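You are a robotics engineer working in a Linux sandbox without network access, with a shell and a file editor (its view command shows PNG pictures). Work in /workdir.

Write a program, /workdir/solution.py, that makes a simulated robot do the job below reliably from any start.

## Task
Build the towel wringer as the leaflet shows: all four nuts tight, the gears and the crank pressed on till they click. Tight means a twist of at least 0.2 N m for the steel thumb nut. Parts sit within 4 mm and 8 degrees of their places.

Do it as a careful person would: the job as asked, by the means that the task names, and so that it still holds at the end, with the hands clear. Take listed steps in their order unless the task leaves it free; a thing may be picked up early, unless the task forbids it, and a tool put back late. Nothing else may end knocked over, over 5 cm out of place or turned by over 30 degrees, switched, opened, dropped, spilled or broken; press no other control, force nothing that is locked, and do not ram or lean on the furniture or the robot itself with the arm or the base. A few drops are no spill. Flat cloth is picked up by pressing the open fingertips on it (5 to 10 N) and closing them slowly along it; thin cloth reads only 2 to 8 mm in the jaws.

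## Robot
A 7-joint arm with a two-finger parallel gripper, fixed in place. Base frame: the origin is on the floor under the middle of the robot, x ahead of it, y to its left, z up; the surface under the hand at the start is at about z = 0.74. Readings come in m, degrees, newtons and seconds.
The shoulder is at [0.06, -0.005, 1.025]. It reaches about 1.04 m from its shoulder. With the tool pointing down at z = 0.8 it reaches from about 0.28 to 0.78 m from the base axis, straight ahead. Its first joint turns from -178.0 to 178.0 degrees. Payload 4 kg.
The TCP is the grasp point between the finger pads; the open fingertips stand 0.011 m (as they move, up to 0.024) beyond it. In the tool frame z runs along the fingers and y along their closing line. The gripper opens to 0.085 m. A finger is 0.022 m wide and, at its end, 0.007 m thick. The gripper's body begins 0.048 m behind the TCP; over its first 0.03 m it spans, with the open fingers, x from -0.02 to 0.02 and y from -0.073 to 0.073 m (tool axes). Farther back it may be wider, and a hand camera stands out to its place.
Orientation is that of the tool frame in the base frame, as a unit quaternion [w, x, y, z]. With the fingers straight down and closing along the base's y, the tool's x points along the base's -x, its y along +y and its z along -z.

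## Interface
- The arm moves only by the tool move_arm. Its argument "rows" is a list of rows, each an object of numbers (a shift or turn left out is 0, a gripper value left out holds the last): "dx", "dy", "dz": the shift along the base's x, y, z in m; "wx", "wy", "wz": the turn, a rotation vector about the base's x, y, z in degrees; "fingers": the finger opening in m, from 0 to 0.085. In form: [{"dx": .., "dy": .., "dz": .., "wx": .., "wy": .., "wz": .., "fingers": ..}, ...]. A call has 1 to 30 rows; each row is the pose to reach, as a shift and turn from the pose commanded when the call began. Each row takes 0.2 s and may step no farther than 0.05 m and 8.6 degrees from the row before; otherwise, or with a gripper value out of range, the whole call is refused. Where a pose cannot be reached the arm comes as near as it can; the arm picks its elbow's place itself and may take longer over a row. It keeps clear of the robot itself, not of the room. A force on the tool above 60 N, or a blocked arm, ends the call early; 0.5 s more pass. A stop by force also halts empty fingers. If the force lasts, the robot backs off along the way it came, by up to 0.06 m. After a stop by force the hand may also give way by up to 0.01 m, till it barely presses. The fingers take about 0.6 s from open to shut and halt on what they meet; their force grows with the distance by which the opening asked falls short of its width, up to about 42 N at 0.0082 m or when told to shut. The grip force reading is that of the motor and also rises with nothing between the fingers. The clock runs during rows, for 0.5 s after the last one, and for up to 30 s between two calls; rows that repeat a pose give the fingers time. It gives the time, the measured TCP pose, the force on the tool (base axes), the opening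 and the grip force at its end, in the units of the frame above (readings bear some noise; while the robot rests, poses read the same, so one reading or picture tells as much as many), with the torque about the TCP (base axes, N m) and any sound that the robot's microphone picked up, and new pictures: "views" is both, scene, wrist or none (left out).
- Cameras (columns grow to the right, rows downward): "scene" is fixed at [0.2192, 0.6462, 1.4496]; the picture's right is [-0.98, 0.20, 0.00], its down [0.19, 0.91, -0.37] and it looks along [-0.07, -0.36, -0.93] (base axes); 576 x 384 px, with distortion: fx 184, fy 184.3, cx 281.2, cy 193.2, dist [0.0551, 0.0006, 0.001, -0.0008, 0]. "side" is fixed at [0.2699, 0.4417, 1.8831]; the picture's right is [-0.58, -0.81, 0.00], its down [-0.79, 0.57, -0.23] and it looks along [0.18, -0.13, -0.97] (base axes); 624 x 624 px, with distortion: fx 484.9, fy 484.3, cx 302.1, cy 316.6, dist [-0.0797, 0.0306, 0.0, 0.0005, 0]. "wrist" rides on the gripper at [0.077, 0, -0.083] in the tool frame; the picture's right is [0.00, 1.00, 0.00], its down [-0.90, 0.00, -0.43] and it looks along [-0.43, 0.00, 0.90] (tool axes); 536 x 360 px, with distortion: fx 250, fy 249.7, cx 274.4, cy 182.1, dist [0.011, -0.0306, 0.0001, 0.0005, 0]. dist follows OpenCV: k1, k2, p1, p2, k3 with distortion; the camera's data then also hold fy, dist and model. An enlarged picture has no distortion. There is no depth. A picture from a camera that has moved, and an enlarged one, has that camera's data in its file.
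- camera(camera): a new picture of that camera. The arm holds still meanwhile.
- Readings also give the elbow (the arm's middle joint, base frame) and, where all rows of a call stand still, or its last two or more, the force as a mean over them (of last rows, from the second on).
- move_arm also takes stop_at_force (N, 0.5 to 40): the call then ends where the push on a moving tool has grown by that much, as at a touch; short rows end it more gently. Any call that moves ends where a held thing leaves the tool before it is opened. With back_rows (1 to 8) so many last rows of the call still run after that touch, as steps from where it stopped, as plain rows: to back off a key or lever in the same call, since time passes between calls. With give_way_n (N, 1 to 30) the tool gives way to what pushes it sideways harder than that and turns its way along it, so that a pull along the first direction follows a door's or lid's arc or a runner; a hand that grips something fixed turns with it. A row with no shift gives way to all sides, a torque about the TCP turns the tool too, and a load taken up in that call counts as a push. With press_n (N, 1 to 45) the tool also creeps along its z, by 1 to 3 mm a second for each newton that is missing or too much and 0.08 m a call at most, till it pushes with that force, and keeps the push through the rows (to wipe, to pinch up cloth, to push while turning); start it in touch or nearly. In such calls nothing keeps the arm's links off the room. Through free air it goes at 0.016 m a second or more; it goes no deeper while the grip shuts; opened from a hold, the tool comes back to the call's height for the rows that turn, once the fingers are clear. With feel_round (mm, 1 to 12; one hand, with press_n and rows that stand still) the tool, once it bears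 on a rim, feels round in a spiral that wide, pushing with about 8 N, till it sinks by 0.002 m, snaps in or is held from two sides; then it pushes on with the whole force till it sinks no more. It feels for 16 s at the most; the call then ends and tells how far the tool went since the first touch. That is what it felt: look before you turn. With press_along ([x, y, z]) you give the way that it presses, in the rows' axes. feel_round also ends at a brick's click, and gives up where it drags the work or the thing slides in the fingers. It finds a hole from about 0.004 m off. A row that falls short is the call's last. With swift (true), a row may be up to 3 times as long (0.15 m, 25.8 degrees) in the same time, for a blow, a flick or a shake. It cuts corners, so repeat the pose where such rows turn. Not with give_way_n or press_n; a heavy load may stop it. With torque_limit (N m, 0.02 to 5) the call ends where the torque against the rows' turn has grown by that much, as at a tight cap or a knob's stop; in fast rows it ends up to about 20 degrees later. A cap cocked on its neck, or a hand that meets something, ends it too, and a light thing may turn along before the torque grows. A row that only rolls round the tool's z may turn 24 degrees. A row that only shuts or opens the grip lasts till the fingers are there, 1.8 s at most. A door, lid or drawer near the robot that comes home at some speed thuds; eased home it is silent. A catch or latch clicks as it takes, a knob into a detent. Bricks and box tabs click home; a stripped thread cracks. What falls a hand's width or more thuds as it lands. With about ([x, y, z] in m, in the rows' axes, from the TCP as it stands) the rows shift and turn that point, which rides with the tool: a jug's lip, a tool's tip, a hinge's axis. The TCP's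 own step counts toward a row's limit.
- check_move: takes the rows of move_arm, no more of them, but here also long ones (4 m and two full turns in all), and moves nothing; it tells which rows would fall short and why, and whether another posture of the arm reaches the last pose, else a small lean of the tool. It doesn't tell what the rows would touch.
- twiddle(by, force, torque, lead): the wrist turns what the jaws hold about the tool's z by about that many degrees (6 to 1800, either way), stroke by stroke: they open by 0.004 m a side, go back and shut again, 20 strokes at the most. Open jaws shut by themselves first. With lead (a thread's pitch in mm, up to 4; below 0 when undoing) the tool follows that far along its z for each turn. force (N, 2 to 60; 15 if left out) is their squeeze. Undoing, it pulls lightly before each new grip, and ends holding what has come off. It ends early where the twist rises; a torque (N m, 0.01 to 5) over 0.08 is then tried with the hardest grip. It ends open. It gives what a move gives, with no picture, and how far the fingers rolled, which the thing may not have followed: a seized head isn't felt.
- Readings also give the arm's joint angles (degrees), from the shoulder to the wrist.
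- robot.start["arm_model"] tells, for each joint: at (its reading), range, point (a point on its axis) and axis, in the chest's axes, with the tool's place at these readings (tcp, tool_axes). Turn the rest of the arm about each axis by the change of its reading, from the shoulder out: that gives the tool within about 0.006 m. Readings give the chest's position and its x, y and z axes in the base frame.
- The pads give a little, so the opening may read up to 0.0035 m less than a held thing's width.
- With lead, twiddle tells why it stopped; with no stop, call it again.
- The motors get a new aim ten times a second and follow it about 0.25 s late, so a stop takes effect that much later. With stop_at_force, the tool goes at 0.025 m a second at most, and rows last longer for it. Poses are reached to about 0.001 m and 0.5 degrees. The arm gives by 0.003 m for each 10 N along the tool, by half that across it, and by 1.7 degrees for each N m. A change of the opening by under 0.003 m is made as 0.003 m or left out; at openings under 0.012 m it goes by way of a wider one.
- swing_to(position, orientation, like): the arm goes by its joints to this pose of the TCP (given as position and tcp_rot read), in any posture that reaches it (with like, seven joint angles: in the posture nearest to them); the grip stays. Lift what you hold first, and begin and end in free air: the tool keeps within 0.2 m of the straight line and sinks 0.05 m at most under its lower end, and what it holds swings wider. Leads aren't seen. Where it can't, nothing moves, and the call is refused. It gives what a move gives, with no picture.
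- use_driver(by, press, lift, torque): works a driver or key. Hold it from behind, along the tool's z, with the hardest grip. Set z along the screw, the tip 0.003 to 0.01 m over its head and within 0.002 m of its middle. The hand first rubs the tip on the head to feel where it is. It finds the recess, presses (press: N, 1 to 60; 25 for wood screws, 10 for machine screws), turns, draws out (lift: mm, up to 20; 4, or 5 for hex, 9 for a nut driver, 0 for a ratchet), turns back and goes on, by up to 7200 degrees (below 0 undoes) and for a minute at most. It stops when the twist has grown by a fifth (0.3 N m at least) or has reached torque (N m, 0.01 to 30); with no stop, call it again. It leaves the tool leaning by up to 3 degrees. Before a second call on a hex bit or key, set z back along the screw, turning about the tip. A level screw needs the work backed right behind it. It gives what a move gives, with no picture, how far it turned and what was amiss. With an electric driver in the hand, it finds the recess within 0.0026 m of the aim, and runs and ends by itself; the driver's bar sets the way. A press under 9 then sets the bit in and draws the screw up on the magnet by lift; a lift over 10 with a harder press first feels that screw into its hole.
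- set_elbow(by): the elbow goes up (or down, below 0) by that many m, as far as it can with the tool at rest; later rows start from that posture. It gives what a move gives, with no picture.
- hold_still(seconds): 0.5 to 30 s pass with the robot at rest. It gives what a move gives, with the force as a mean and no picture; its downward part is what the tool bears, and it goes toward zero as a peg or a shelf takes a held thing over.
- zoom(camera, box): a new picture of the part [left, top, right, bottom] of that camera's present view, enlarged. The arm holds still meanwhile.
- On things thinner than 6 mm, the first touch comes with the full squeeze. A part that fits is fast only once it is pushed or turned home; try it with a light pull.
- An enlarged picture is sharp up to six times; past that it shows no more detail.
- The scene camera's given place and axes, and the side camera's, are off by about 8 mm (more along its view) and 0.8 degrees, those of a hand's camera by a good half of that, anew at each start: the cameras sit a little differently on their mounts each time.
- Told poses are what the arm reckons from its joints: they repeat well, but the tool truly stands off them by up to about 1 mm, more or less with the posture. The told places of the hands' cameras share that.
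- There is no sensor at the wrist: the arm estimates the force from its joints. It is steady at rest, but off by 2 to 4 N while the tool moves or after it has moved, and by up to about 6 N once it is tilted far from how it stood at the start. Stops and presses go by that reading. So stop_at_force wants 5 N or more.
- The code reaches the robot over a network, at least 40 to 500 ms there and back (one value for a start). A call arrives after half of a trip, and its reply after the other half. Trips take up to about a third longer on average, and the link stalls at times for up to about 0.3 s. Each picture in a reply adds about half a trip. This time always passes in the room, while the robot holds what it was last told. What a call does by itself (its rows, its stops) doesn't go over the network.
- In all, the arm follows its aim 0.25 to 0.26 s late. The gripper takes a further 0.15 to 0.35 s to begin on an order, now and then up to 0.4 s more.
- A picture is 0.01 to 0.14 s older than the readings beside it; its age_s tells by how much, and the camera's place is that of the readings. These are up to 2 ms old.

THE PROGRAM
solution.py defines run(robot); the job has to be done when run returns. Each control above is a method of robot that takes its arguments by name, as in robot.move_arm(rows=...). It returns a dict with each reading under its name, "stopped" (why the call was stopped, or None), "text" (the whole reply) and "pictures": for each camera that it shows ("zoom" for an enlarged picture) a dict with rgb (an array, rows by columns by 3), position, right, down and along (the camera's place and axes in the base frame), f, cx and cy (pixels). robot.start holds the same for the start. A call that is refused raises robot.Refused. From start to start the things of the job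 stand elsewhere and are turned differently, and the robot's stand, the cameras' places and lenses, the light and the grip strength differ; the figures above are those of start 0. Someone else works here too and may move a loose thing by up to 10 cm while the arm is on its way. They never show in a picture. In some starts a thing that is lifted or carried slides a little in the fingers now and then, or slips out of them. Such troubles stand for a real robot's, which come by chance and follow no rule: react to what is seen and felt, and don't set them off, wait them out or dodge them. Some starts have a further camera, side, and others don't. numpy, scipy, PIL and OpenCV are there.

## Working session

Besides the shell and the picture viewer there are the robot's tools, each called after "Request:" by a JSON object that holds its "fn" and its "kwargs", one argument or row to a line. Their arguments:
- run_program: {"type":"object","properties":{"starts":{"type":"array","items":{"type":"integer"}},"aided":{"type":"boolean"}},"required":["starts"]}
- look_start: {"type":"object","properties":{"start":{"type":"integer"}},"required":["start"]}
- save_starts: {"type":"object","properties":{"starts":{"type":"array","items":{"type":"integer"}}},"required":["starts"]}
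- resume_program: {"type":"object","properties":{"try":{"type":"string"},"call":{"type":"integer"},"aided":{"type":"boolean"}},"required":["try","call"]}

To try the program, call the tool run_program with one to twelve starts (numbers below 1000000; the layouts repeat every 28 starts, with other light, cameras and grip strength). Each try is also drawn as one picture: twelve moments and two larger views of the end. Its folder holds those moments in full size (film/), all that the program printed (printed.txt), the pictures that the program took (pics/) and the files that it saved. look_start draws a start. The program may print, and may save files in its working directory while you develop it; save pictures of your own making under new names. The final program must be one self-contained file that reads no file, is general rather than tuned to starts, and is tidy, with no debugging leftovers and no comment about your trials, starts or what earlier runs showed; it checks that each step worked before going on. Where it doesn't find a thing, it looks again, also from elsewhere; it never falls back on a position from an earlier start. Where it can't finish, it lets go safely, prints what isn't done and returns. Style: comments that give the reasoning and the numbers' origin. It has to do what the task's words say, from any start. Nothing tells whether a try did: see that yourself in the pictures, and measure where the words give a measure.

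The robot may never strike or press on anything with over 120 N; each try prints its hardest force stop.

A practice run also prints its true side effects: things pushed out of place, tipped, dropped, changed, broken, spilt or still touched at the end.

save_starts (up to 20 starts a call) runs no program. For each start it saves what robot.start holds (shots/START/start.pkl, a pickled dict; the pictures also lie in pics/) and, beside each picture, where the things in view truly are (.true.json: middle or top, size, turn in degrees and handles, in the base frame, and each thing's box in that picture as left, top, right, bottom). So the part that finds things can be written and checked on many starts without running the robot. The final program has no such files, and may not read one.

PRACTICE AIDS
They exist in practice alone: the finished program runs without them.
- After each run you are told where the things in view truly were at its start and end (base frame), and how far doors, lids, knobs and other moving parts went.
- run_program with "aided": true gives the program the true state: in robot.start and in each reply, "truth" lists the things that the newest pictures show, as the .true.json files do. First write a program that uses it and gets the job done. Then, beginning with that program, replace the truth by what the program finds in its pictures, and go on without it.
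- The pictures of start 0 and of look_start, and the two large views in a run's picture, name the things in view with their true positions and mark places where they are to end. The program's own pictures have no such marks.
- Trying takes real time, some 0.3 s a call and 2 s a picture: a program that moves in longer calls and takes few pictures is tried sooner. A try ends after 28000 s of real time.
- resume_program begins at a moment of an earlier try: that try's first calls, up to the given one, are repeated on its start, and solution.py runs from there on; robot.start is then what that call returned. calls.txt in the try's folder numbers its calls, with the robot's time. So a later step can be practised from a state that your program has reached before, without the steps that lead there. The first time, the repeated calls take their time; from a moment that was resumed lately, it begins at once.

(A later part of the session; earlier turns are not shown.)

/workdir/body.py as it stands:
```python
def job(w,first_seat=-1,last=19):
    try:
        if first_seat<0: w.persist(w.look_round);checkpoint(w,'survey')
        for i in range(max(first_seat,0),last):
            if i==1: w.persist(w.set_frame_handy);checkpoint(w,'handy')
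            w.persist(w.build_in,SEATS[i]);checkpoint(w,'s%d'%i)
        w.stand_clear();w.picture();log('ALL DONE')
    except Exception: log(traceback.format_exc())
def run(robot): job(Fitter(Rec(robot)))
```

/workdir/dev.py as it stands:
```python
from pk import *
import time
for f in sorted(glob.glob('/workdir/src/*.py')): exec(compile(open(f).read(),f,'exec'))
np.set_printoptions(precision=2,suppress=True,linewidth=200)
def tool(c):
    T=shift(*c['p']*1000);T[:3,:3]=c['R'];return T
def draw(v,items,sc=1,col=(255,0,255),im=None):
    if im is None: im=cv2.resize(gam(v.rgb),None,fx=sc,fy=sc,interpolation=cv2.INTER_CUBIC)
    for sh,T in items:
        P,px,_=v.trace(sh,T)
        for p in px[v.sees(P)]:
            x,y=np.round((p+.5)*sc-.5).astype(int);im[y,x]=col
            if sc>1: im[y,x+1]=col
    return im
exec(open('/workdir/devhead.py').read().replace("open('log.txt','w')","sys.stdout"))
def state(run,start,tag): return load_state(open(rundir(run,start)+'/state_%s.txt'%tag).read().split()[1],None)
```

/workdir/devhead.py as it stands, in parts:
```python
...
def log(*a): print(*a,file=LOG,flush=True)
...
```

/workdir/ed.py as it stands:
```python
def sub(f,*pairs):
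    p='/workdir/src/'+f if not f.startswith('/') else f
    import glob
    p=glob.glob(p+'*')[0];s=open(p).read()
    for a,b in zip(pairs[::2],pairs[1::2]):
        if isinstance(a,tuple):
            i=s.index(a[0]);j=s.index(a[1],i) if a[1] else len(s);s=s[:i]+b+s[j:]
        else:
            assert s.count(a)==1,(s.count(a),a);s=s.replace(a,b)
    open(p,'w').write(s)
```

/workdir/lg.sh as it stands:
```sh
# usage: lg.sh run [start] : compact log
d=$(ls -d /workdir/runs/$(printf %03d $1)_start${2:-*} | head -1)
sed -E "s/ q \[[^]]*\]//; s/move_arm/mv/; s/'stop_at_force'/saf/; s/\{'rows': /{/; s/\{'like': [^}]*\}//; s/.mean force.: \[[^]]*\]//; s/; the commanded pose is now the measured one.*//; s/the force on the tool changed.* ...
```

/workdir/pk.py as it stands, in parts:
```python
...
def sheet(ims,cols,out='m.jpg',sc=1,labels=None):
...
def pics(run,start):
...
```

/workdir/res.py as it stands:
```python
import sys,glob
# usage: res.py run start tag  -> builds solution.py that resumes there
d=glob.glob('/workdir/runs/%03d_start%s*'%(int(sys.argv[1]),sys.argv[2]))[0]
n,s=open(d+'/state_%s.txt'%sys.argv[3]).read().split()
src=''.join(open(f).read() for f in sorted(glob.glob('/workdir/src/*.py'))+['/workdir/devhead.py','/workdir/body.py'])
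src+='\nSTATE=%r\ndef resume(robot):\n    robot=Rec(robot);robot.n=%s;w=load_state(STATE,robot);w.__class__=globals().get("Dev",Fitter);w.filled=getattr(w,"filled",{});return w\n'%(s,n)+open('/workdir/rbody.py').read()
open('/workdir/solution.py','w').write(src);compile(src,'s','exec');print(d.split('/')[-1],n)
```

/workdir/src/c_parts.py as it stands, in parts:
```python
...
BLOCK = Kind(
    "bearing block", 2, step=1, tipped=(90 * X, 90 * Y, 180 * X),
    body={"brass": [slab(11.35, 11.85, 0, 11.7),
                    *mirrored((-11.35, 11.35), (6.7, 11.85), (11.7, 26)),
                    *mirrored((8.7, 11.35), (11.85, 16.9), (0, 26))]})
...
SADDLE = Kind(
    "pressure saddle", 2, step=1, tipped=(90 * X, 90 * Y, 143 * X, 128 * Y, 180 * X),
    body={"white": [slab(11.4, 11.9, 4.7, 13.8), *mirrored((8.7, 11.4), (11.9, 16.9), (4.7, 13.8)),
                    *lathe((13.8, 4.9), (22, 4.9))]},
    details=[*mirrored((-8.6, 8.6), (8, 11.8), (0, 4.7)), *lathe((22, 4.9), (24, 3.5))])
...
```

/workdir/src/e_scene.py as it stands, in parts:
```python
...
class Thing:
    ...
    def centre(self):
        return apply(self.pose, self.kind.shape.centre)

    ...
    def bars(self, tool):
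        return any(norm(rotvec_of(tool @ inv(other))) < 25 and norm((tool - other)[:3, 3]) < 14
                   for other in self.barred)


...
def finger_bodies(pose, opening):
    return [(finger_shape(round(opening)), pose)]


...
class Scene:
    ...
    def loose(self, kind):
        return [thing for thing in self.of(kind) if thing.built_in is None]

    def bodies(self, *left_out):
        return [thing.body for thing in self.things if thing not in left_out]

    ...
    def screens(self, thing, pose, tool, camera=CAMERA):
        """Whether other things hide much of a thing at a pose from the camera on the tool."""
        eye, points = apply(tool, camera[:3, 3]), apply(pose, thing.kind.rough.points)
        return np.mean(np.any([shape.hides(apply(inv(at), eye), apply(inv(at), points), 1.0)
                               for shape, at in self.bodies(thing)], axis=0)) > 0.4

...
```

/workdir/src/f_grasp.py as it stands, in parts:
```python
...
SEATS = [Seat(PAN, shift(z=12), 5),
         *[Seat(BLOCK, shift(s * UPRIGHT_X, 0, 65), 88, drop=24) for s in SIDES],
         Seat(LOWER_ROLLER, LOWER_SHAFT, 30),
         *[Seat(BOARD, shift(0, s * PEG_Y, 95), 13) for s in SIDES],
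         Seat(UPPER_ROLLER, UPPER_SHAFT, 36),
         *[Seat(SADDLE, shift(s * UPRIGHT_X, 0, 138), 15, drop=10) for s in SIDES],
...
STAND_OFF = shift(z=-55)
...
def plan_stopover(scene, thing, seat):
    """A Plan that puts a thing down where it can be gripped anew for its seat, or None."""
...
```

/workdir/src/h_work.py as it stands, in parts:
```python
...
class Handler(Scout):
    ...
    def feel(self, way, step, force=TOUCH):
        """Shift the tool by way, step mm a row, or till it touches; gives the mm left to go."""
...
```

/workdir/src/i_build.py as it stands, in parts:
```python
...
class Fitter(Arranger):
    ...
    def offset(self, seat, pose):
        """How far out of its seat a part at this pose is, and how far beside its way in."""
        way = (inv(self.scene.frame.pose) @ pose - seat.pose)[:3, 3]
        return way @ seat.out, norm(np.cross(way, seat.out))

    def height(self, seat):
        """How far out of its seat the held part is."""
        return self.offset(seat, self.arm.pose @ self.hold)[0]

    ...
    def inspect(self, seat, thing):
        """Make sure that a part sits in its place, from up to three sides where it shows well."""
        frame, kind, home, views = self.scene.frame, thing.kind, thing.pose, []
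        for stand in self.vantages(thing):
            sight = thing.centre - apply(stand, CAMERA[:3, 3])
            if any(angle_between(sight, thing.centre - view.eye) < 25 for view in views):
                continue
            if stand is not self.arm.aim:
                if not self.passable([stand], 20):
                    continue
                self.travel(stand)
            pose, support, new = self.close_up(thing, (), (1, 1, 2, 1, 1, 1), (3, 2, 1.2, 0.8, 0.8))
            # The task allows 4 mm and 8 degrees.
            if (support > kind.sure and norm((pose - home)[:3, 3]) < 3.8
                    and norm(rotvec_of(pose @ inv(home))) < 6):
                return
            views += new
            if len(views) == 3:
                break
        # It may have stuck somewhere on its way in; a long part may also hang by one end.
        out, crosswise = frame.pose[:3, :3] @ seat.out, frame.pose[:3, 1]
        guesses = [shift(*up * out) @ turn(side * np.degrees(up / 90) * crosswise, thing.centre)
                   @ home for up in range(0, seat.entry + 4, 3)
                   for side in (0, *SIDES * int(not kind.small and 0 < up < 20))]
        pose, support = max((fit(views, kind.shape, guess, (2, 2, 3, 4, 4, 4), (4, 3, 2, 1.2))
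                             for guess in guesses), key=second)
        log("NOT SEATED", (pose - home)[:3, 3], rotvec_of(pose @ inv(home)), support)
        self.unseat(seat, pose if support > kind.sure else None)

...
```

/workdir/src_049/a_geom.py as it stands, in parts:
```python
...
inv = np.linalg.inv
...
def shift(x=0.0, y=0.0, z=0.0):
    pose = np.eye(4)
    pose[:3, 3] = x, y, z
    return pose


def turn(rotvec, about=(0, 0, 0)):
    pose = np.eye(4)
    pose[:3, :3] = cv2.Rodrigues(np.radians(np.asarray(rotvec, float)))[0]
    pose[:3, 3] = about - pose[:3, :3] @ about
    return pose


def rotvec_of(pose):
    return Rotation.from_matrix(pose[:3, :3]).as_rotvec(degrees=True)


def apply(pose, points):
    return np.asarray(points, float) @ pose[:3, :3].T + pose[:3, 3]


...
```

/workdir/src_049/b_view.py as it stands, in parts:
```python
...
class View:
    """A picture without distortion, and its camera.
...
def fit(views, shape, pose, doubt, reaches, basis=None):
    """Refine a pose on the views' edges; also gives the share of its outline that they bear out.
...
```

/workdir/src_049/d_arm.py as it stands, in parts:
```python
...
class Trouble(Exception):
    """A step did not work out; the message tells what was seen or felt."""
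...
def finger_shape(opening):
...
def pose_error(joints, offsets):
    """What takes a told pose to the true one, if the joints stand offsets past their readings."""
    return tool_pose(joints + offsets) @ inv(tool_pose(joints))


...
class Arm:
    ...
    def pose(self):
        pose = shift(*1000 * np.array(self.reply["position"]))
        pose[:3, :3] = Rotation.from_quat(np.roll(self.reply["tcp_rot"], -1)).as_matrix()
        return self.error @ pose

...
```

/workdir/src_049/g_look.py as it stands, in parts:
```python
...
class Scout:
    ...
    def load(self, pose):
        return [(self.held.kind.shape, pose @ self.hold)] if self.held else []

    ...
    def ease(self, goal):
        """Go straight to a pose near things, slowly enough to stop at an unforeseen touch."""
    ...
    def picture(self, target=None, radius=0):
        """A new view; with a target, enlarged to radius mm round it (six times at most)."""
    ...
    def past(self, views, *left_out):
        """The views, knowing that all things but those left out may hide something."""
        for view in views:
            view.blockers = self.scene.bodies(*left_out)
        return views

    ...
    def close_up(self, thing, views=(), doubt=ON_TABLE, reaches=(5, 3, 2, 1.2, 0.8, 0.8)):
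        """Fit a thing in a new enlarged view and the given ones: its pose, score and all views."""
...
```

```bash
cd /workdir && cat > cov.py <<'EOF'
import glob,pickle,os
C=set()
for f in glob.glob('dry/cov*.pkl'):
    if os.path.getmtime(f)>os.path.getmtime('src/h_work.py'): C|=pickle.load(open(f,'rb'))
for fn in ('h_work','i_build'):
    p='/workdir/src/%s.py'%fn;src=open(p).read();L=src.split('\n');lines=set()
    def walk(c,d):
        if d>=2: lines.update(l for _,_,l in c.co_lines() if l and l!=c.co_firstlineno)
        for k in c.co_consts:
            if hasattr(k,'co_code'): walk(k,d+1)
    walk(compile(src,p,'exec'),0)
    for l in sorted(lines):
        if (p,l) not in C: print(fn,l,L[l-1].strip()[:90])
EOF
python cov.py
```

```text
h_work 14 super().__init__(robot)
h_work 15 self.grasp = self.pick = None       # how and where the held thing was taken
h_work 16 self.gripped = None     # the pose in the fingers that the held thing is expected to keep
h_work 35 self.scene.things.remove(thing)
h_work 36 stands = self.look_from(places_near(thing.centre, (12, -8)))
h_work 37 self.search([thing.kind], stands, fallen=True)
h_work 38 self.survey([thing.kind], fallen=True)
h_work 56 return
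h_work 134 return views
h_work 141 raise Trouble("it does not sit in the fingers as it should")
i_build 50 best = max(best, fitted(best[0] @ motion(nudge)), key=second)
i_build 55 raise Trouble("the frame is not to be seen")
i_build 71 return self.find_frame_again()
i_build 99 raise Trouble("the frame could not be brought within reach")
i_build 110 raise Trouble(f"a {thing.kind.name} is in the frame's way")
i_build 132 return False
i_build 159 super().__init__(robot)
i_build 160 self.filled = {}        # the part that has been put into each seat
i_build 168 self.survey([kind], fallen=True)
i_build 171 raise Trouble("it is nowhere to be seen")
i_build 183 self.find_again(loose[0])       # it may lie otherwise than was thought
i_build 184 break
i_build 188 raise Trouble("the hand can't get a fitting grip on it")
i_build 222 self.find_frame_again()
i_build 223 looks, sought = [12, 5], True
i_build 291 raise Trouble("it does not go in")
i_build 346 self.open_to(opening)
i_build 347 self.travel(tool_at(0))
i_build 354 break
i_build 361 raise Trouble("it does not get tight")
i_build 387 continue
i_build 399 break
i_build 401 out, crosswise = frame.pose[:3, :3] @ seat.out, frame.pose[:3, 1]
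i_build 402 guesses = [shift(*up * out) @ turn(side * np.degrees(up / 90) * crosswise, thing.centre)
i_build 403 @ home for up in range(0, seat.entry + 4, 3)
i_build 404 for side in (0, *SIDES * int(not kind.small and 0 < up < 20))]
i_build 405 pose, support = max((fit(views, kind.shape, guess, (2, 2, 3, 4, 4, 4), (4, 3, 2, 1.2))
i_build 406 for guess in guesses), key=second)
i_build 407 log("NOT SEATED", (pose - home)[:3, 3], rotvec_of(pose @ inv(home)), support)
i_build 408 self.unseat(seat, pose if support > kind.sure else None)
i_build 444 for left in range(7, -1, -1):
i_build 445 try:
i_build 446 self.recover()
i_build 447 return step(*arguments)
i_build 448 except Trouble as trouble:
i_build 449 log("TROUBLE", trouble)
i_build 450 if not left:
i_build 451 raise
i_build 454 if not self.scene.frame:
i_build 455 self.find_frame()
i_build 456 self.survey()
i_build 457 self.scene.fence()
i_build 458 log("missing", [kind.name for kind in self.missing()])
```

```bash
cd /workdir && pkill -f 'mc.py 12'; sleep 575; cat d1.txt d2.txt | grep -E '^seat|^  |Err'
```

```text
seat 18
seat 16
seat 12
seat 9
    048_start158 1 NONE0 [ -1.    0.    0.  748.8] [  7.32 579.17] [-117.01  123.96    8.7 ] gap 22
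seat 18
seat 16
seat 12
seat 9
```

```bash
cd /workdir && pkill -f 'mc.py 9'; sleep 575; cat d1.txt d2.txt | grep -E '^seat|^  |Err'; tail -qn 4 d1.txt d2.txt
```

```text
seat 18
seat 16
seat 12
seat 9
    048_start158 1 NONE0 [ -1.    0.    0.  748.8] [  7.32 579.17] [-117.01  123.96    8.7 ] gap 22
seat 7
seat 18
seat 16
seat 12
seat 9
seat 7
060_start172 0 0 0 3s
Terminated                 python mc.py $s 3 $h
seat 7
048_start152 2 1 0 420s
060_start165 0 0 0 1s
Terminated                 python mc.py $s 3 $h
seat 7
048_start153 1 1 2 203s
```

```bash
cd /workdir && pkill -f 'for s in 18'; pkill -f mc.py; sleep 1; pkill -f mc.py; cat > t.py <<'EOF'
exec(open('dev.py').read())
import cProfile,pstats
w=state(48,152,'s6');sc=w.scene;t=sc.loose(SADDLE)[0];seat=SEATS[7]
t.pose=shift(*t.centre[:2],sc.table)@SADDLE.rests[-1]
pr=cProfile.Profile();pr.enable();p=plan_stopover(sc,t,seat);pr.disable();print(bool(p))
pstats.Stats(pr).sort_stats('cumtime').print_stats(16)
EOF
OMP_NUM_THREADS=1 timeout 570 python t.py | cut -c1-130 | grep -v '^$'
```

```text
True
         352111018 function calls (351774250 primitive calls) in 328.869 seconds
   Ordered by: cumulative time
   List reduced from 183 to 16 due to restriction <16>
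   ncalls  tottime  percall  cumtime  percall filename:lineno(function)
        1    0.000    0.000  328.880  328.880 /workdir/src/f_grasp.py:210(plan_stopover)
        2    0.001    0.000  328.880  164.440 /workdir/src/f_grasp.py:214(by_way_of)
      701    0.116    0.000  328.802    0.469 /workdir/src/f_grasp.py:158(plan_move)
      665    0.007    0.000  314.257    0.473 /workdir/src/f_grasp.py:227(cost_of)
 3481/234    0.009    0.000  310.578    1.327 {built-in method builtins.next}
       47    0.000    0.000  308.979    6.574 /workdir/src/f_grasp.py:234(cost_by_lasts)
      692    0.002    0.000  308.976    0.446 /workdir/src/f_grasp.py:235(<genexpr>)
386922/53509    0.147    0.000  302.980    0.006 {built-in method builtins.min}
    15784    1.077    0.000  302.912    0.019 /workdir/src/f_grasp.py:126(picks_of)
   109709   42.542    0.000  182.794    0.002 /workdir/src/e_scene.py:28(gap)
    29350    0.263    0.000  163.343    0.006 /workdir/src/f_grasp.py:110(finger_play)
    39612    0.099    0.000  155.315    0.004 /workdir/src/f_grasp.py:112(roomy)
41704/41596    0.070    0.000  155.207    0.004 {built-in method builtins.all}
   129204    0.734    0.000  155.147    0.001 /workdir/src/f_grasp.py:114(<genexpr>)
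    89592    0.695    0.000  146.829    0.002 /workdir/src/e_scene.py:135(room)
    46305    2.520    0.000  106.952    0.002 /workdir/src/e_scene.py:129(screens)
```

```bash
cd /workdir && cat > e.py <<'EOF'
from ed import sub
sub('f_','''        # The cheapest of the first few stopovers that lead on, and the costs from each that does.
''','''        # The cheapest of the first few stopovers that lead on, and the costs from ten that do.
''','sorted(costs, key=first)','sorted(costs[:10], key=first)',
'''        if thing.bars(tool) or scene.screens(thing, pose, tool @ STAND_OFF) != blind:
''','''        if (apply(tool, finger_shape(round(grasp.width)).corners)[:, 2].min() < scene.table
                or thing.bars(tool) or scene.screens(thing, pose, tool @ STAND_OFF) != blind):
''')
EOF
python e.py; OMP_NUM_THREADS=1 timeout 570 python t.py | cut -c1-130 | grep -v '^$' | head -3; cat > rbody.py <<'EOF'
class Dev(Fitter):
    done=set()
    def slide_in(self,seat,end,spiral):
        i=SEATS.index(seat);off={1:(0,3,0),3:(0,0,1.2),4:(0,0,3),6:(3,0,0),7:(2.5,2.5,0),9:(0,5,0),11:(0,0,2)}.get(i)
        if i in self.done or not off: return super().slide_in(seat,end,spiral)
        self.done.add(i);log('INJECT',i);F=self.scene.frame.pose
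        self.ease(F@shift(*off[:2])@turn(off[2]*Z,(100,0,0)+seat.pose[:3,3]*(0,1,0))@inv(F)@self.arm.aim)
        self.feel((end-self.height(seat))*Z,1);return True
def run(robot): job(resume(robot),1,12)
EOF
python res.py 60 166 s0
```

```text
True
         179608721 function calls (179442633 primitive calls) in 165.396 seconds
   Ordered by: cumulative time
060_start166 122
```

Request:
{"fn": "resume_program", "kwargs": {
  "try": "060_start166",
  "call": 122
}}

```text
start 166: the program ran to its end; ended at 811 s after 246 calls; force stops 0; side effects: wr bearing1 is still touched; picture: runs/061_start166/film.png
truly, at the start (base frame, m): wringer frame middle [0.503, 0.093, 0.841], turned -92.0 degrees; drip pan middle [0.352, 0.093, 0.751], turned -87.0 degrees; bearing block middle [0.546, -0.446, 0.753], turned -106.0 degrees; pressure saddle middle [0.331, -0.244, 0.752], turned -72.0 degrees; coil spring middle [0.485, -0.069, 0.753], turned 155.0 degrees; bearing block middle [0.412, -0.097, 0.753], turned 33.0 degrees; pressure saddle middle [0.475, -0.403, 0.752], turned -67.0 degrees; coil spring middle [0.307, -0.387, 0.753], turned -80.0 degrees; lower roller middle [0.35, 0.385, 0.768], turned 161.0 degrees; upper roller middle [0.429, 0.367, 0.768], turned 160.0 degrees; feed board middle [0.537, 0.37, 0.762], turned -90.0 degrees; feed board middle [0.613, 0.37, 0.762], turned -90.0 degrees; bridge middle [0.645, -0.269, 0.762], turned -94.0 degrees; steel thumb nut middle [0.555, -0.139, 0.747], turned 75.0 degrees; steel thumb nut middle [0.459, -0.187, 0.747], turned 35.0 degrees; steel thumb nut middle [0.315, -0.045, 0.747], turned 164.0 degrees
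truly, at the end (base frame, m): wringer frame middle [0.503, 0.093, 0.841], turned -92.0 degrees; drip pan middle [0.504, 0.092, 0.763], turned 88.0 degrees; bearing block middle [0.497, -0.007, 0.896], turned -92.0 degrees; pressure saddle middle [0.331, -0.244, 0.752], turned -72.0 degrees; coil spring middle [0.485, -0.069, 0.753], turned 155.0 degrees; bearing block middle [0.499, -0.008, 0.935], turned 88.0 degrees; pressure saddle middle [0.475, -0.403, 0.752], turned -67.0 degrees; coil spring middle [0.307, -0.387, 0.753], turned -80.0 degrees; lower roller middle [0.35, 0.385, 0.768], turned 161.0 degrees; upper roller middle [0.429, 0.367, 0.768], turned 160.0 degrees; feed board middle [0.537, 0.37, 0.762], turned -90.0 degrees; feed board middle [0.613, 0.37, 0.762], turned -90.0 degrees; bridge middle [0.645, -0.269, 0.762], turned -94.0 degrees; steel thumb nut middle [0.555, -0.139, 0.747], turned 75.0 degrees; steel thumb nut middle [0.459, -0.187, 0.747], turned 35.0 degrees; steel thumb nut middle [0.315, -0.045, 0.747], turned 164.0 degrees
```

```bash
cd /workdir && W=170 sh lg.sh 61 166 | awk '/INJECT/{p=1} p' | grep -vE '^route|^hold|^frame|swing' | head -60
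```

```text
INJECT 1
 #143 mv {2, saf: 15} t 346.1 [502.5 -6.9 935.7] F [-0.7, 0.4, -0.6] w 22.9 31.3 
 #144 mv {30, saf: 7} t 348.4 [502.8 -7.1 932.6] F [-0.5, 0.7, 0.4] w 22.9 31.3 stopped in row 9: touch
 #145 mv {30, saf: 7} t 349.7 [502.9 -7.2 932.6] F [-0.3, 0.3, 1.4] w 22.9 32.0 stopped in row 3: touch
feel [ -0. -0. -74.9] left 71.7
 #146 mv {1} t 351.4 [502.9 -7.2 932.6] F [0.0, 0.4, 0.9] w 31.2 0.1 {}
 #147 mv {4, saf: 15} t 354.0 [501.9 -7.3 977.9] F [-0.8, 0.9, -0.7] w 31.2 0.1 
 #148 mv {4} t 355.7 [ 502.1 -6.9 1020.4] F [-1.5, 0.0, 0.1] w 31.2 0.0 
 #150 mv {8, saf: 15} t 363.4 [476. 87. 922.9] F [-0.6, -0.5, 1.1] w 31.2 0.0 
 #151 zoom pic 5
close_up bearing block [498.89 -7.65 807.11] [ 0.05 -0.39 1.77] [0.09 0.04 0.19] 0.16 0.00
 #152 mv {6} t 365.5 [ 476. 87.2 1020.5] F [-1.0, 0.4, 0.9] w 31.2 0.0 
 #155 mv {8, saf: 15} t 376.2 [ 466.8 -101.5 921.9] F [-2.2, 0.8, 0.1] w 31.2 0.3 
 #156 zoom pic 6
close_up bearing block [498.65 -6.52 808.09] [-0.19 0.74 2.74] [-0.02 -0.05 -0.11] 0.13 0.00
 #158 zoom pic 7
close_up bearing block [498.31 -8.16 804.27] [-0.53 -0.9 -1.08] [ 0.02 -0.14 -0.04] 0.14 0.00
NOT SEATED [-3.97 1.05 64.24] [2.87 1.32 4.14] 0.2813109483883638
 #159 mv {4} t 383.6 [505.3 -90.1 990.5] F [-0.8, 2.3, 0.2] w 31.2 0.0 
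 #161 mv {1} t 390.2 [ 515. 89.3 1085.9] F [-1.7, 1.2, -0.2] w 85.1 0.0 {}
 #162 camera pic 8
 #163 mv {7} t 392.4 [ 518.1 -73. 1085.7] F [-0.5, 0.7, 0.6] w 85.1 0.0 
 #164 camera pic 9
candidate bearing block 0.32 [572.26 416.56 757.25]
 #165 mv {7} t 396.2 [ 514.5 88.7 1085.6] F [-0.5, 0.3, -0.8] w 85.1 0.1 
 #166 zoom pic 10
close_up bearing block [585.26 416.13 757.25] [ 0.01 -0.97 -0. ] [ 0. 0. -2.9] 0.33 0.67
 #167 mv {7} t 398.5 [ 518.2 -73.8 1085.5] F [-1.6, 0.6, -0.4] w 85.1 0.0 
 #168 zoom pic 11
close_up bearing block [584.85 415.88 757.25] [-0.41 -0.25 0. ] [ 0. 0. -1.29] 0.22 0.69
lie [0.34 0.33 0.32 0.31 0.31 0.3 0.3 0.29] 0.17106348490645096 [ -0.61 0.79 0.03 766.65]
candidate bearing block 0.21 [569.82 369.15 757.25]
 #169 mv {7} t 406.5 [ 514.7 88.9 1085.6] F [-1.4, 0.7, -0.2] w 85.1 0.1 
 #170 zoom pic 12
close_up bearing block [567.96 358.11 757.25] [ 0. 1.82 -0. ] [ 0. -0. 8.21] 0.29 0.75
 #171 mv {7} t 408.6 [ 518. -73.1 1085.7] F [-0.3, 1.1, 0.1] w 85.1 0.1 
 #172 zoom pic 13
close_up bearing block [567.97 358.19 757.25] [ 0.01 0.08 -0. ] [0. 0. 0.02] 0.29 0.73
lie [0.29 0.26 0.24 0.24 0.24 0.24 0.24 0.24] 0.23909660857662618 [ -0. 1. 0. 757.25]
candidate bearing block 0.21 [570.98 346.82 753.35]
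 #173 mv {7} t 418.6 [ 514.9 89. 1086.1] F [0.4, 0.3, 0.2] w 85.1 0.1 
 #174 zoom pic 14
close_up bearing block [570.09 346.46 766.35] [-0.88 -0.36 0. ] [ 0. -0. 0.15] 0.16 0.71
candidate bearing block 0.20 [571.57 351.87 757.25]
 #175 zoom pic 15
close_up bearing block [567.37 338.78 757.25] [-0.87 -0.52 -0. ] [ 0. 0. -1.71] 0.19 0.72
candidate bearing block 0.33 [578.71 406.01 777.36]
 #176 zoom pic 16
close_up bearing block [578.54 408.14 788.94] [ 0.43 1.15 -1.37] [-0.39 3.36 1.3 ] 0.26 0.73
 #177 mv {7} t 426.1 [ 517.8 -73.8 1086.1] F [0.3, 0.7, 0.7] w 85.1 0.1 
 #178 zoom pic 17
close_up bearing block [578.56 408.17 789.53] [0.02 0.03 0.6 ] [ 1.93 -0.15 -0.26] 0.27 0.73
lie [0.45 0.44 0.29 0.29 0.26 0.26 0.26 0.25] 0.21836814977395796 [ 0.12 0.99 0.02 781.41]
candidate bearing block 0.29 [578.11 403.19 787.85]
 #179 mv {7} t 431.4 [ 514.5 89.5 1085.8] F [-0.1, 0.7, -0.2] w 85.1 0.3 
 #180 zoom pic 18
close_up bearing block [578.11 413.5 791.44] [-0.38 -2.67 4.36] [1.64 0.12 1.4 ] 0.45 0.59
 #181 mv {7} t 433.6 [ 517.9 -74. 1085.2] F [-0.8, 0.6, -0.2] w 85.1 0.1 
 #182 zoom pic 19
close_up bearing block [577.92 410.02 796.33] [-0.2 -3.47 4.89] [ 0.7 0.25 -0.25] 0.46 0.58
```

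```bash
cd /workdir && cat > t.py <<'EOF'
exec(open('dev.py').read())
P=pics(61,166)
sheet([P[i]['rgb'] for i in (4,5,6,7,8,9)],3)
EOF
python t.py;  W=170 sh lg.sh 61 166 | awk '/#182/{p=1} p' | grep -vE '^route|^hold|^frame|swing|^ #|^feel' | cut -c1-120| head -40
```

```text
close_up bearing block [577.92 410.02 796.33] [-0.2 -3.47 4.89] [ 0.7 0.25 -0.25] 0.46 0.58
close_up bearing block [577.86 409.13 797.46] [-0.05 -0.89 1.12] [0.01 0.09 0.08] 0.29 0.59
close_up bearing block [579.76 409.45 797.37] [ 1.9 0.31 -0.08] [0.89 2.9 0.26] 0.28 0.58
lie [0.23] 0.23453990682127762 [ -0.01 1. 0. 797.37]
candidate bearing block 0.28 [573.08 285.21 785.85]
close_up bearing block [559.54 284.95 786.1 ] [-0.54 -0.02 -0.1 ] [-2.56 -0.16 -1.01] 0.40 0.35
close_up bearing block [559.54 286.19 784.76] [ 0. 1.25 -1.34] [-1.76 0.12 0.09] 0.45 0.50
lie [0.42 0.41 0.41 0.41 0.4 0.4 0.39 0.21] 0.40497716169738135 [ -0.92 -0.39 -0.03 785.78]
candidate bearing block 0.24 [577.85 307.4 773.03]
close_up bearing block [564.45 308.1 772.46] [-0.41 0.56 -0.16] [ 5.46 -0.77 0.42] 0.50 0.50
close_up bearing block [564.64 308.95 770.72] [ 0.19 0.85 -1.74] [-0.12 0.17 0.02] 0.39 0.51
close_up bearing block [564.63 309.06 770.55] [-0.01 0.11 -0.17] [ 0.08 0.1 -0.03] 0.27 0.53
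close_up bearing block [564.72 310.04 769.23] [ 0.08 0.98 -1.32] [ 1.84 -0.1 0.31] 0.25 0.52
lie [0.23 0.23 0.22 0.21 0.21 0.21 0.21 0.21] 0.2037515781504034 [ -0. 1. -0. 757.25]
candidate bearing block 0.24 [577.06 287.96 780.06]
close_up bearing block [589.93 288.45 780.33] [-0.12 0.89 -0.15] [-0.56 -0.97 1.14] 0.41 0.43
close_up bearing block [590.08 288.56 780.87] [0.15 0.11 0.54] [3.46 0.46 0.2 ] 0.40 0.47
lie [0.41 0.39 0.39 0.37 0.36 0.36 0.35 0.35] 0.34884598076257467 [ -0.98 0.21 0.03 781.8 ]
candidate bearing block 0.20 [623.15 314.26 778.75]
close_up bearing block [624.22 314.5 790.98] [ 0.99 0.54 -0.77] [0.88 1.89 0.25] 0.15 0.58
TROUBLE it is not in its place
take bearing block 1.8 [411.58 -96.14 753.35] [ 0. 0. 39.05] [ 0. 0. -1.] 14.0 16
close_up bearing block [411.76 -96.98 740.35] [ 0.18 -0.84 -0. ] [0. 0. 0.52] 0.73 0.47
close_up bearing block [411.76 -97.03 740.35] [-0. -0.05 -0. ] [0. 0. 0.07] 0.75 0.72
gripped bearing block 22.9 [ 0.31 -0.06 0.31]
TROUBLE a move through free air ended early (stopped in row 3: touch
close_up bearing block [412.18 -96.04 740.35] [ 0.6 0.1 -0. ] [ 0. 0. -0.37] 0.74 0.49
take bearing block 1.8 [412.18 -96.04 753.35] [ 0. 0. 39.05] [ 0. 0. -1.] 14.0 16
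close_up bearing block [412.06 -96.11 740.35] [-0.12 -0.07 -0. ] [0. 0. 0.01] 0.73 0.52
close_up bearing block [412.29 -95.92 740.35] [ 0.23 0.19 -0. ] [0. 0. 0.04] 0.75 0.74
gripped bearing block 22.9 [ 0.25 -0.07 -0.09]
TROUBLE a move through free air ended early (stopped in row 3: touch
close_up bearing block [411.89 -96.78 740.35] [-0.29 -0.74 -0. ] [ 0. 0. -0.35] 0.73 0.50
take bearing block 1.8 [411.89 -96.78 753.35] [ 0. 0. 39.05] [ 0. 0. -1.] 14.0 16
close_up bearing block [412.02 -96.79 740.35] [ 0.14 -0.01 -0. ] [ 0. 0. -0.06] 0.73 0.52
close_up bearing block [412. -96.29 740.35] [-0.03 0.5 -0. ] [0. 0. 0.09] 0.74 0.72
gripped bearing block 22.9 [-0.56 -0.34 0.01]
TROUBLE a move through free air ended early (stopped in row 3: touch
close_up bearing block [412.35 -96.4 740.35] [ 0.46 0.38 -0. ] [ 0. 0. -0.] 0.73 0.53
take bearing block 1.8 [412.35 -96.4 753.35] [ 0. 0. 39.05] [ 0. 0. -1.] 14.0 16
```

View /workdir/m.jpg

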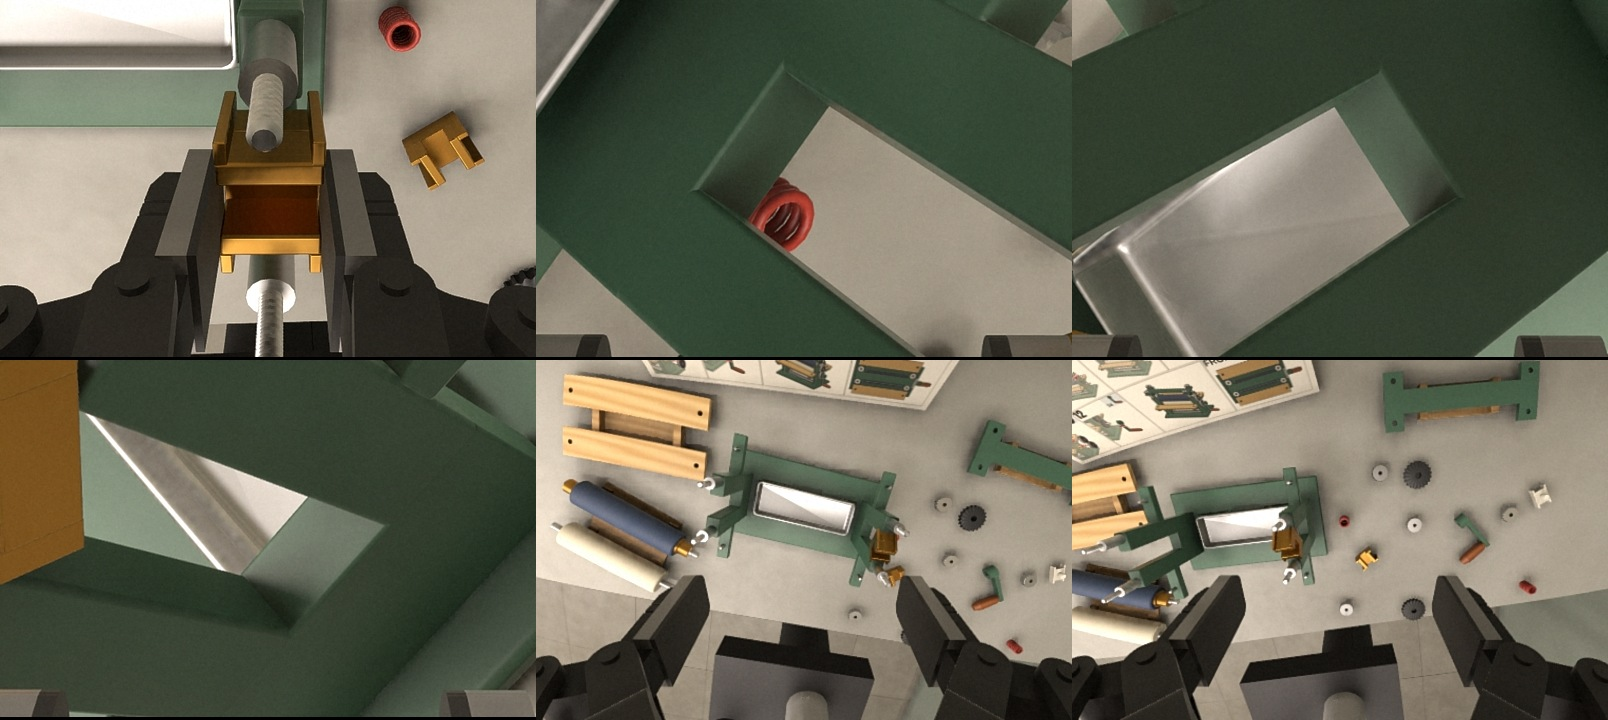

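```bash
cd /workdir && cat > e.py <<'EOF'
from ed import sub
sub('i_','''thing.kind, thing.pose, []
''','''thing.kind, thing.pose, []
        out, crosswise = frame.pose[:3, :3] @ seat.out, frame.pose[:3, 1]
''','''            pose, support, new = self.close_up(thing, (), (1, 1, 2''','''            pose, support, _ = self.close_up(thing, (), (1, 1, 2''',
'''            views += new
            if len(views) == 3:
                break
''','''            half = seat.entry / 2
            views.append(self.picture(thing.centre + half * out, kind.shape.radius + half + 6))
            if len(views) == 3:
                break
''','''hang by one end.
        out, crosswise = frame.pose[:3, :3] @ seat.out, frame.pose[:3, 1]
''','''hang by one end.
        self.past(views, thing)
''','''                raise Trouble("it is nowhere to be seen")
''','''                raise Trouble("it is nowhere to be seen")
            # One that has stuck on its way into the seat has to be taken before any other.
            loose = [thing for thing in loose if self.offset(seat, thing.pose)[1] < 20] or loose
''')
EOF
python e.py; python res.py 60 166 s0
```

```text
060_start166 122
```

Request:
{"fn": "resume_program", "kwargs": {
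  "try": "060_start166",
  "call": 122
}}

```text
start 166: the program ran to its end; ended at 808 s after 246 calls; force stops 0; side effects: wr bearing1 is still touched; picture: runs/062_start166/film.png
truly, at the start (base frame, m): wringer frame middle [0.503, 0.093, 0.841], turned -92.0 degrees; drip pan middle [0.352, 0.093, 0.751], turned -87.0 degrees; bearing block middle [0.546, -0.446, 0.753], turned -106.0 degrees; pressure saddle middle [0.331, -0.244, 0.752], turned -72.0 degrees; coil spring middle [0.485, -0.069, 0.753], turned 155.0 degrees; bearing block middle [0.412, -0.097, 0.753], turned 33.0 degrees; pressure saddle middle [0.475, -0.403, 0.752], turned -67.0 degrees; coil spring middle [0.307, -0.387, 0.753], turned -80.0 degrees; lower roller middle [0.35, 0.385, 0.768], turned 161.0 degrees; upper roller middle [0.429, 0.367, 0.768], turned 160.0 degrees; feed board middle [0.537, 0.37, 0.762], turned -90.0 degrees; feed board middle [0.613, 0.37, 0.762], turned -90.0 degrees; bridge middle [0.645, -0.269, 0.762], turned -94.0 degrees; steel thumb nut middle [0.555, -0.139, 0.747], turned 75.0 degrees; steel thumb nut middle [0.459, -0.187, 0.747], turned 35.0 degrees; steel thumb nut middle [0.315, -0.045, 0.747], turned 164.0 degrees
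truly, at the end (base frame, m): wringer frame middle [0.503, 0.093, 0.841], turned -92.0 degrees; drip pan middle [0.504, 0.092, 0.763], turned 88.0 degrees; bearing block middle [0.498, -0.008, 0.896], turned -92.0 degrees; pressure saddle middle [0.331, -0.244, 0.752], turned -72.0 degrees; coil spring middle [0.485, -0.069, 0.753], turned 155.0 degrees; bearing block middle [0.499, -0.007, 0.936], turned 88.0 degrees; pressure saddle middle [0.475, -0.403, 0.752], turned -67.0 degrees; coil spring middle [0.307, -0.387, 0.753], turned -80.0 degrees; lower roller middle [0.35, 0.385, 0.768], turned 161.0 degrees; upper roller middle [0.429, 0.367, 0.768], turned 160.0 degrees; feed board middle [0.537, 0.37, 0.762], turned -90.0 degrees; feed board middle [0.613, 0.37, 0.762], turned -90.0 degrees; bridge middle [0.645, -0.269, 0.762], turned -94.0 degrees; steel thumb nut middle [0.555, -0.139, 0.747], turned 75.0 degrees; steel thumb nut middle [0.459, -0.187, 0.747], turned 35.0 degrees; steel thumb nut middle [0.315, -0.045, 0.747], turned 164.0 degrees
```

```bash
cd /workdir && grep 'NOT SEATED' runs/062*/log.txt; cat > t.py <<'EOF'
exec(open('dev.py').read())
P=pics(62,166);w=state(62,166,'handy');sc=w.scene
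def V(i):
    c=P[i];c['rgb']=c['rgb'];v=View(c,w.white,w.mount,pose_error(c['q'],w.arm.offsets));v.hand=finger_bodies(tool(c),c['width']*1e3);v.blockers=sc.bodies();return v
vs=[V(i) for i in (6,8,10)]
home=sc.frame.pose@SEATS[1].pose
r=[]
for up in range(60,92,3):
    p,s=fit(vs,BLOCK.shape,shift(z=up)@home,(2,2,3,4,4,4),(4,3,2,1.2));r.append((s,p));print(up,(p-home)[:3,3],rotvec_of(p@inv(home)),round(s,2))
p=max(r,key=first)[1]
sheet([draw(v,[(BLOCK.shape,p)]) for v in vs],3)
EOF
python t.py
```

```text
NOT SEATED [ 4.64  1.84 28.59] [ 0.97 -0.31 -1.39] 0.2326120538339039
60 [-4.11  1.79 63.16] [-1.79  1.01  3.16] 0.2
63 [-4.36  0.87 63.68] [-2.13  0.74  1.39] 0.21
66 [-0.42 -1.55 65.05] [-1.02  1.17 -2.43] 0.15
69 [-1.3   1.59 71.4 ] [-1.18  1.31 -2.92] 0.15
72 [ 0.13 -0.32 75.9 ] [-0.51  5.39 -2.75] 0.17
75 [-0.77 -0.45 76.28] [-1.54  1.81 -2.58] 0.21
78 [-0.74 -1.28 77.35] [-1.69  2.94 -3.5 ] 0.2
81 [ 0.24 -2.87 80.39] [-2.3   2.4  -2.49] 0.2
84 [-0.37 -1.88 81.93] [-2.85  2.52 -1.46] 0.2
87 [-0.38  0.81 84.32] [ 1.07 -1.56  0.44] 0.17
90 [ 1.2   0.62 90.48] [-2.24 -9.02 -2.45] 0.17
```

View /workdir/m.jpg

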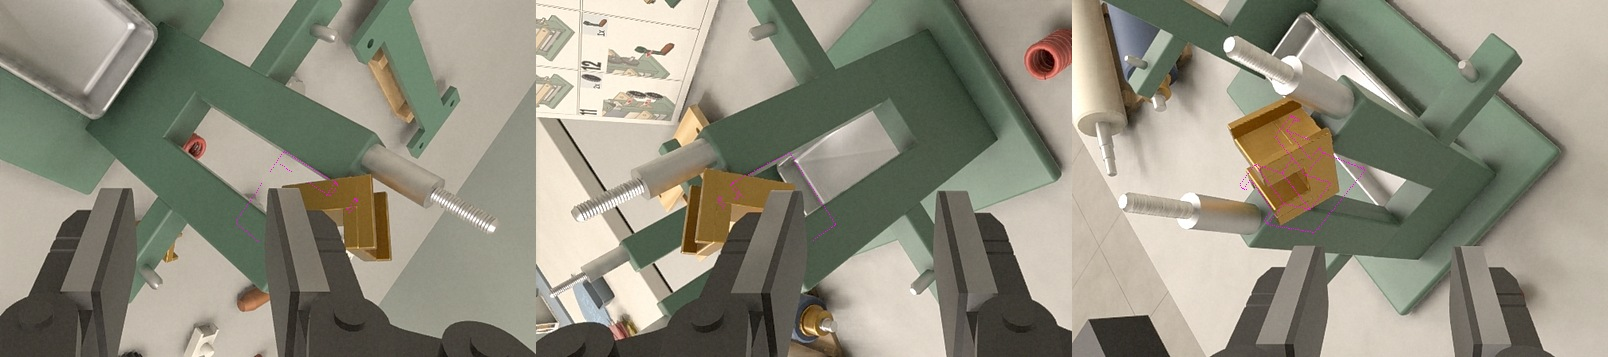

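```bash
cd /workdir && pgrep -f 'mc.py|fuzz.py'; ls; wc -l src/*.py; cat fin.sh; cat mk.sh
```

```text
ba.py
base0.py
body.py
cal.py
cands.py
cov.py
d1.txt
d2.txt
dev.py
devhead.py
dry
dry.py
dry.sh
dry_all.txt
dry_all_old.txt
e.py
ed.py
ev.sh
fin.sh
fitframe.py
fitparts.py
fuzz.py
holds.py
insp.py
lay.py
lg.sh
log.txt
ls_truth.py
m.jpg
m1.jpg
m56_1.npy
m56_2.npy
mc.py
mk.sh
mont.py
pics
pk.py
rbody.py
res.py
runs
scores.py
shots
solution.py
src
src_034
src_042
src_046
src_049
start0
t.py
t2.py
t3.py
top.py
top0.jpg
top1.jpg
topv.py
   185 src/a_geom.py
   247 src/b_view.py
   270 src/c_parts.py
   214 src/d_arm.py
   140 src/e_scene.py
   317 src/f_grasp.py
   411 src/g_look.py
   178 src/h_work.py
   485 src/i_build.py
  2447 total
cd /workdir; cat src/*.py | grep -vE '^ +log\(' > solution.py; python -c "compile(open('solution.py').read(),'s','exec')"; wc -l solution.py; awk 'length>100' solution.py; grep -nE '[^.]\blog\(' solution.py
cd /workdir; cat src/*.py devhead.py body.py > solution.py
```

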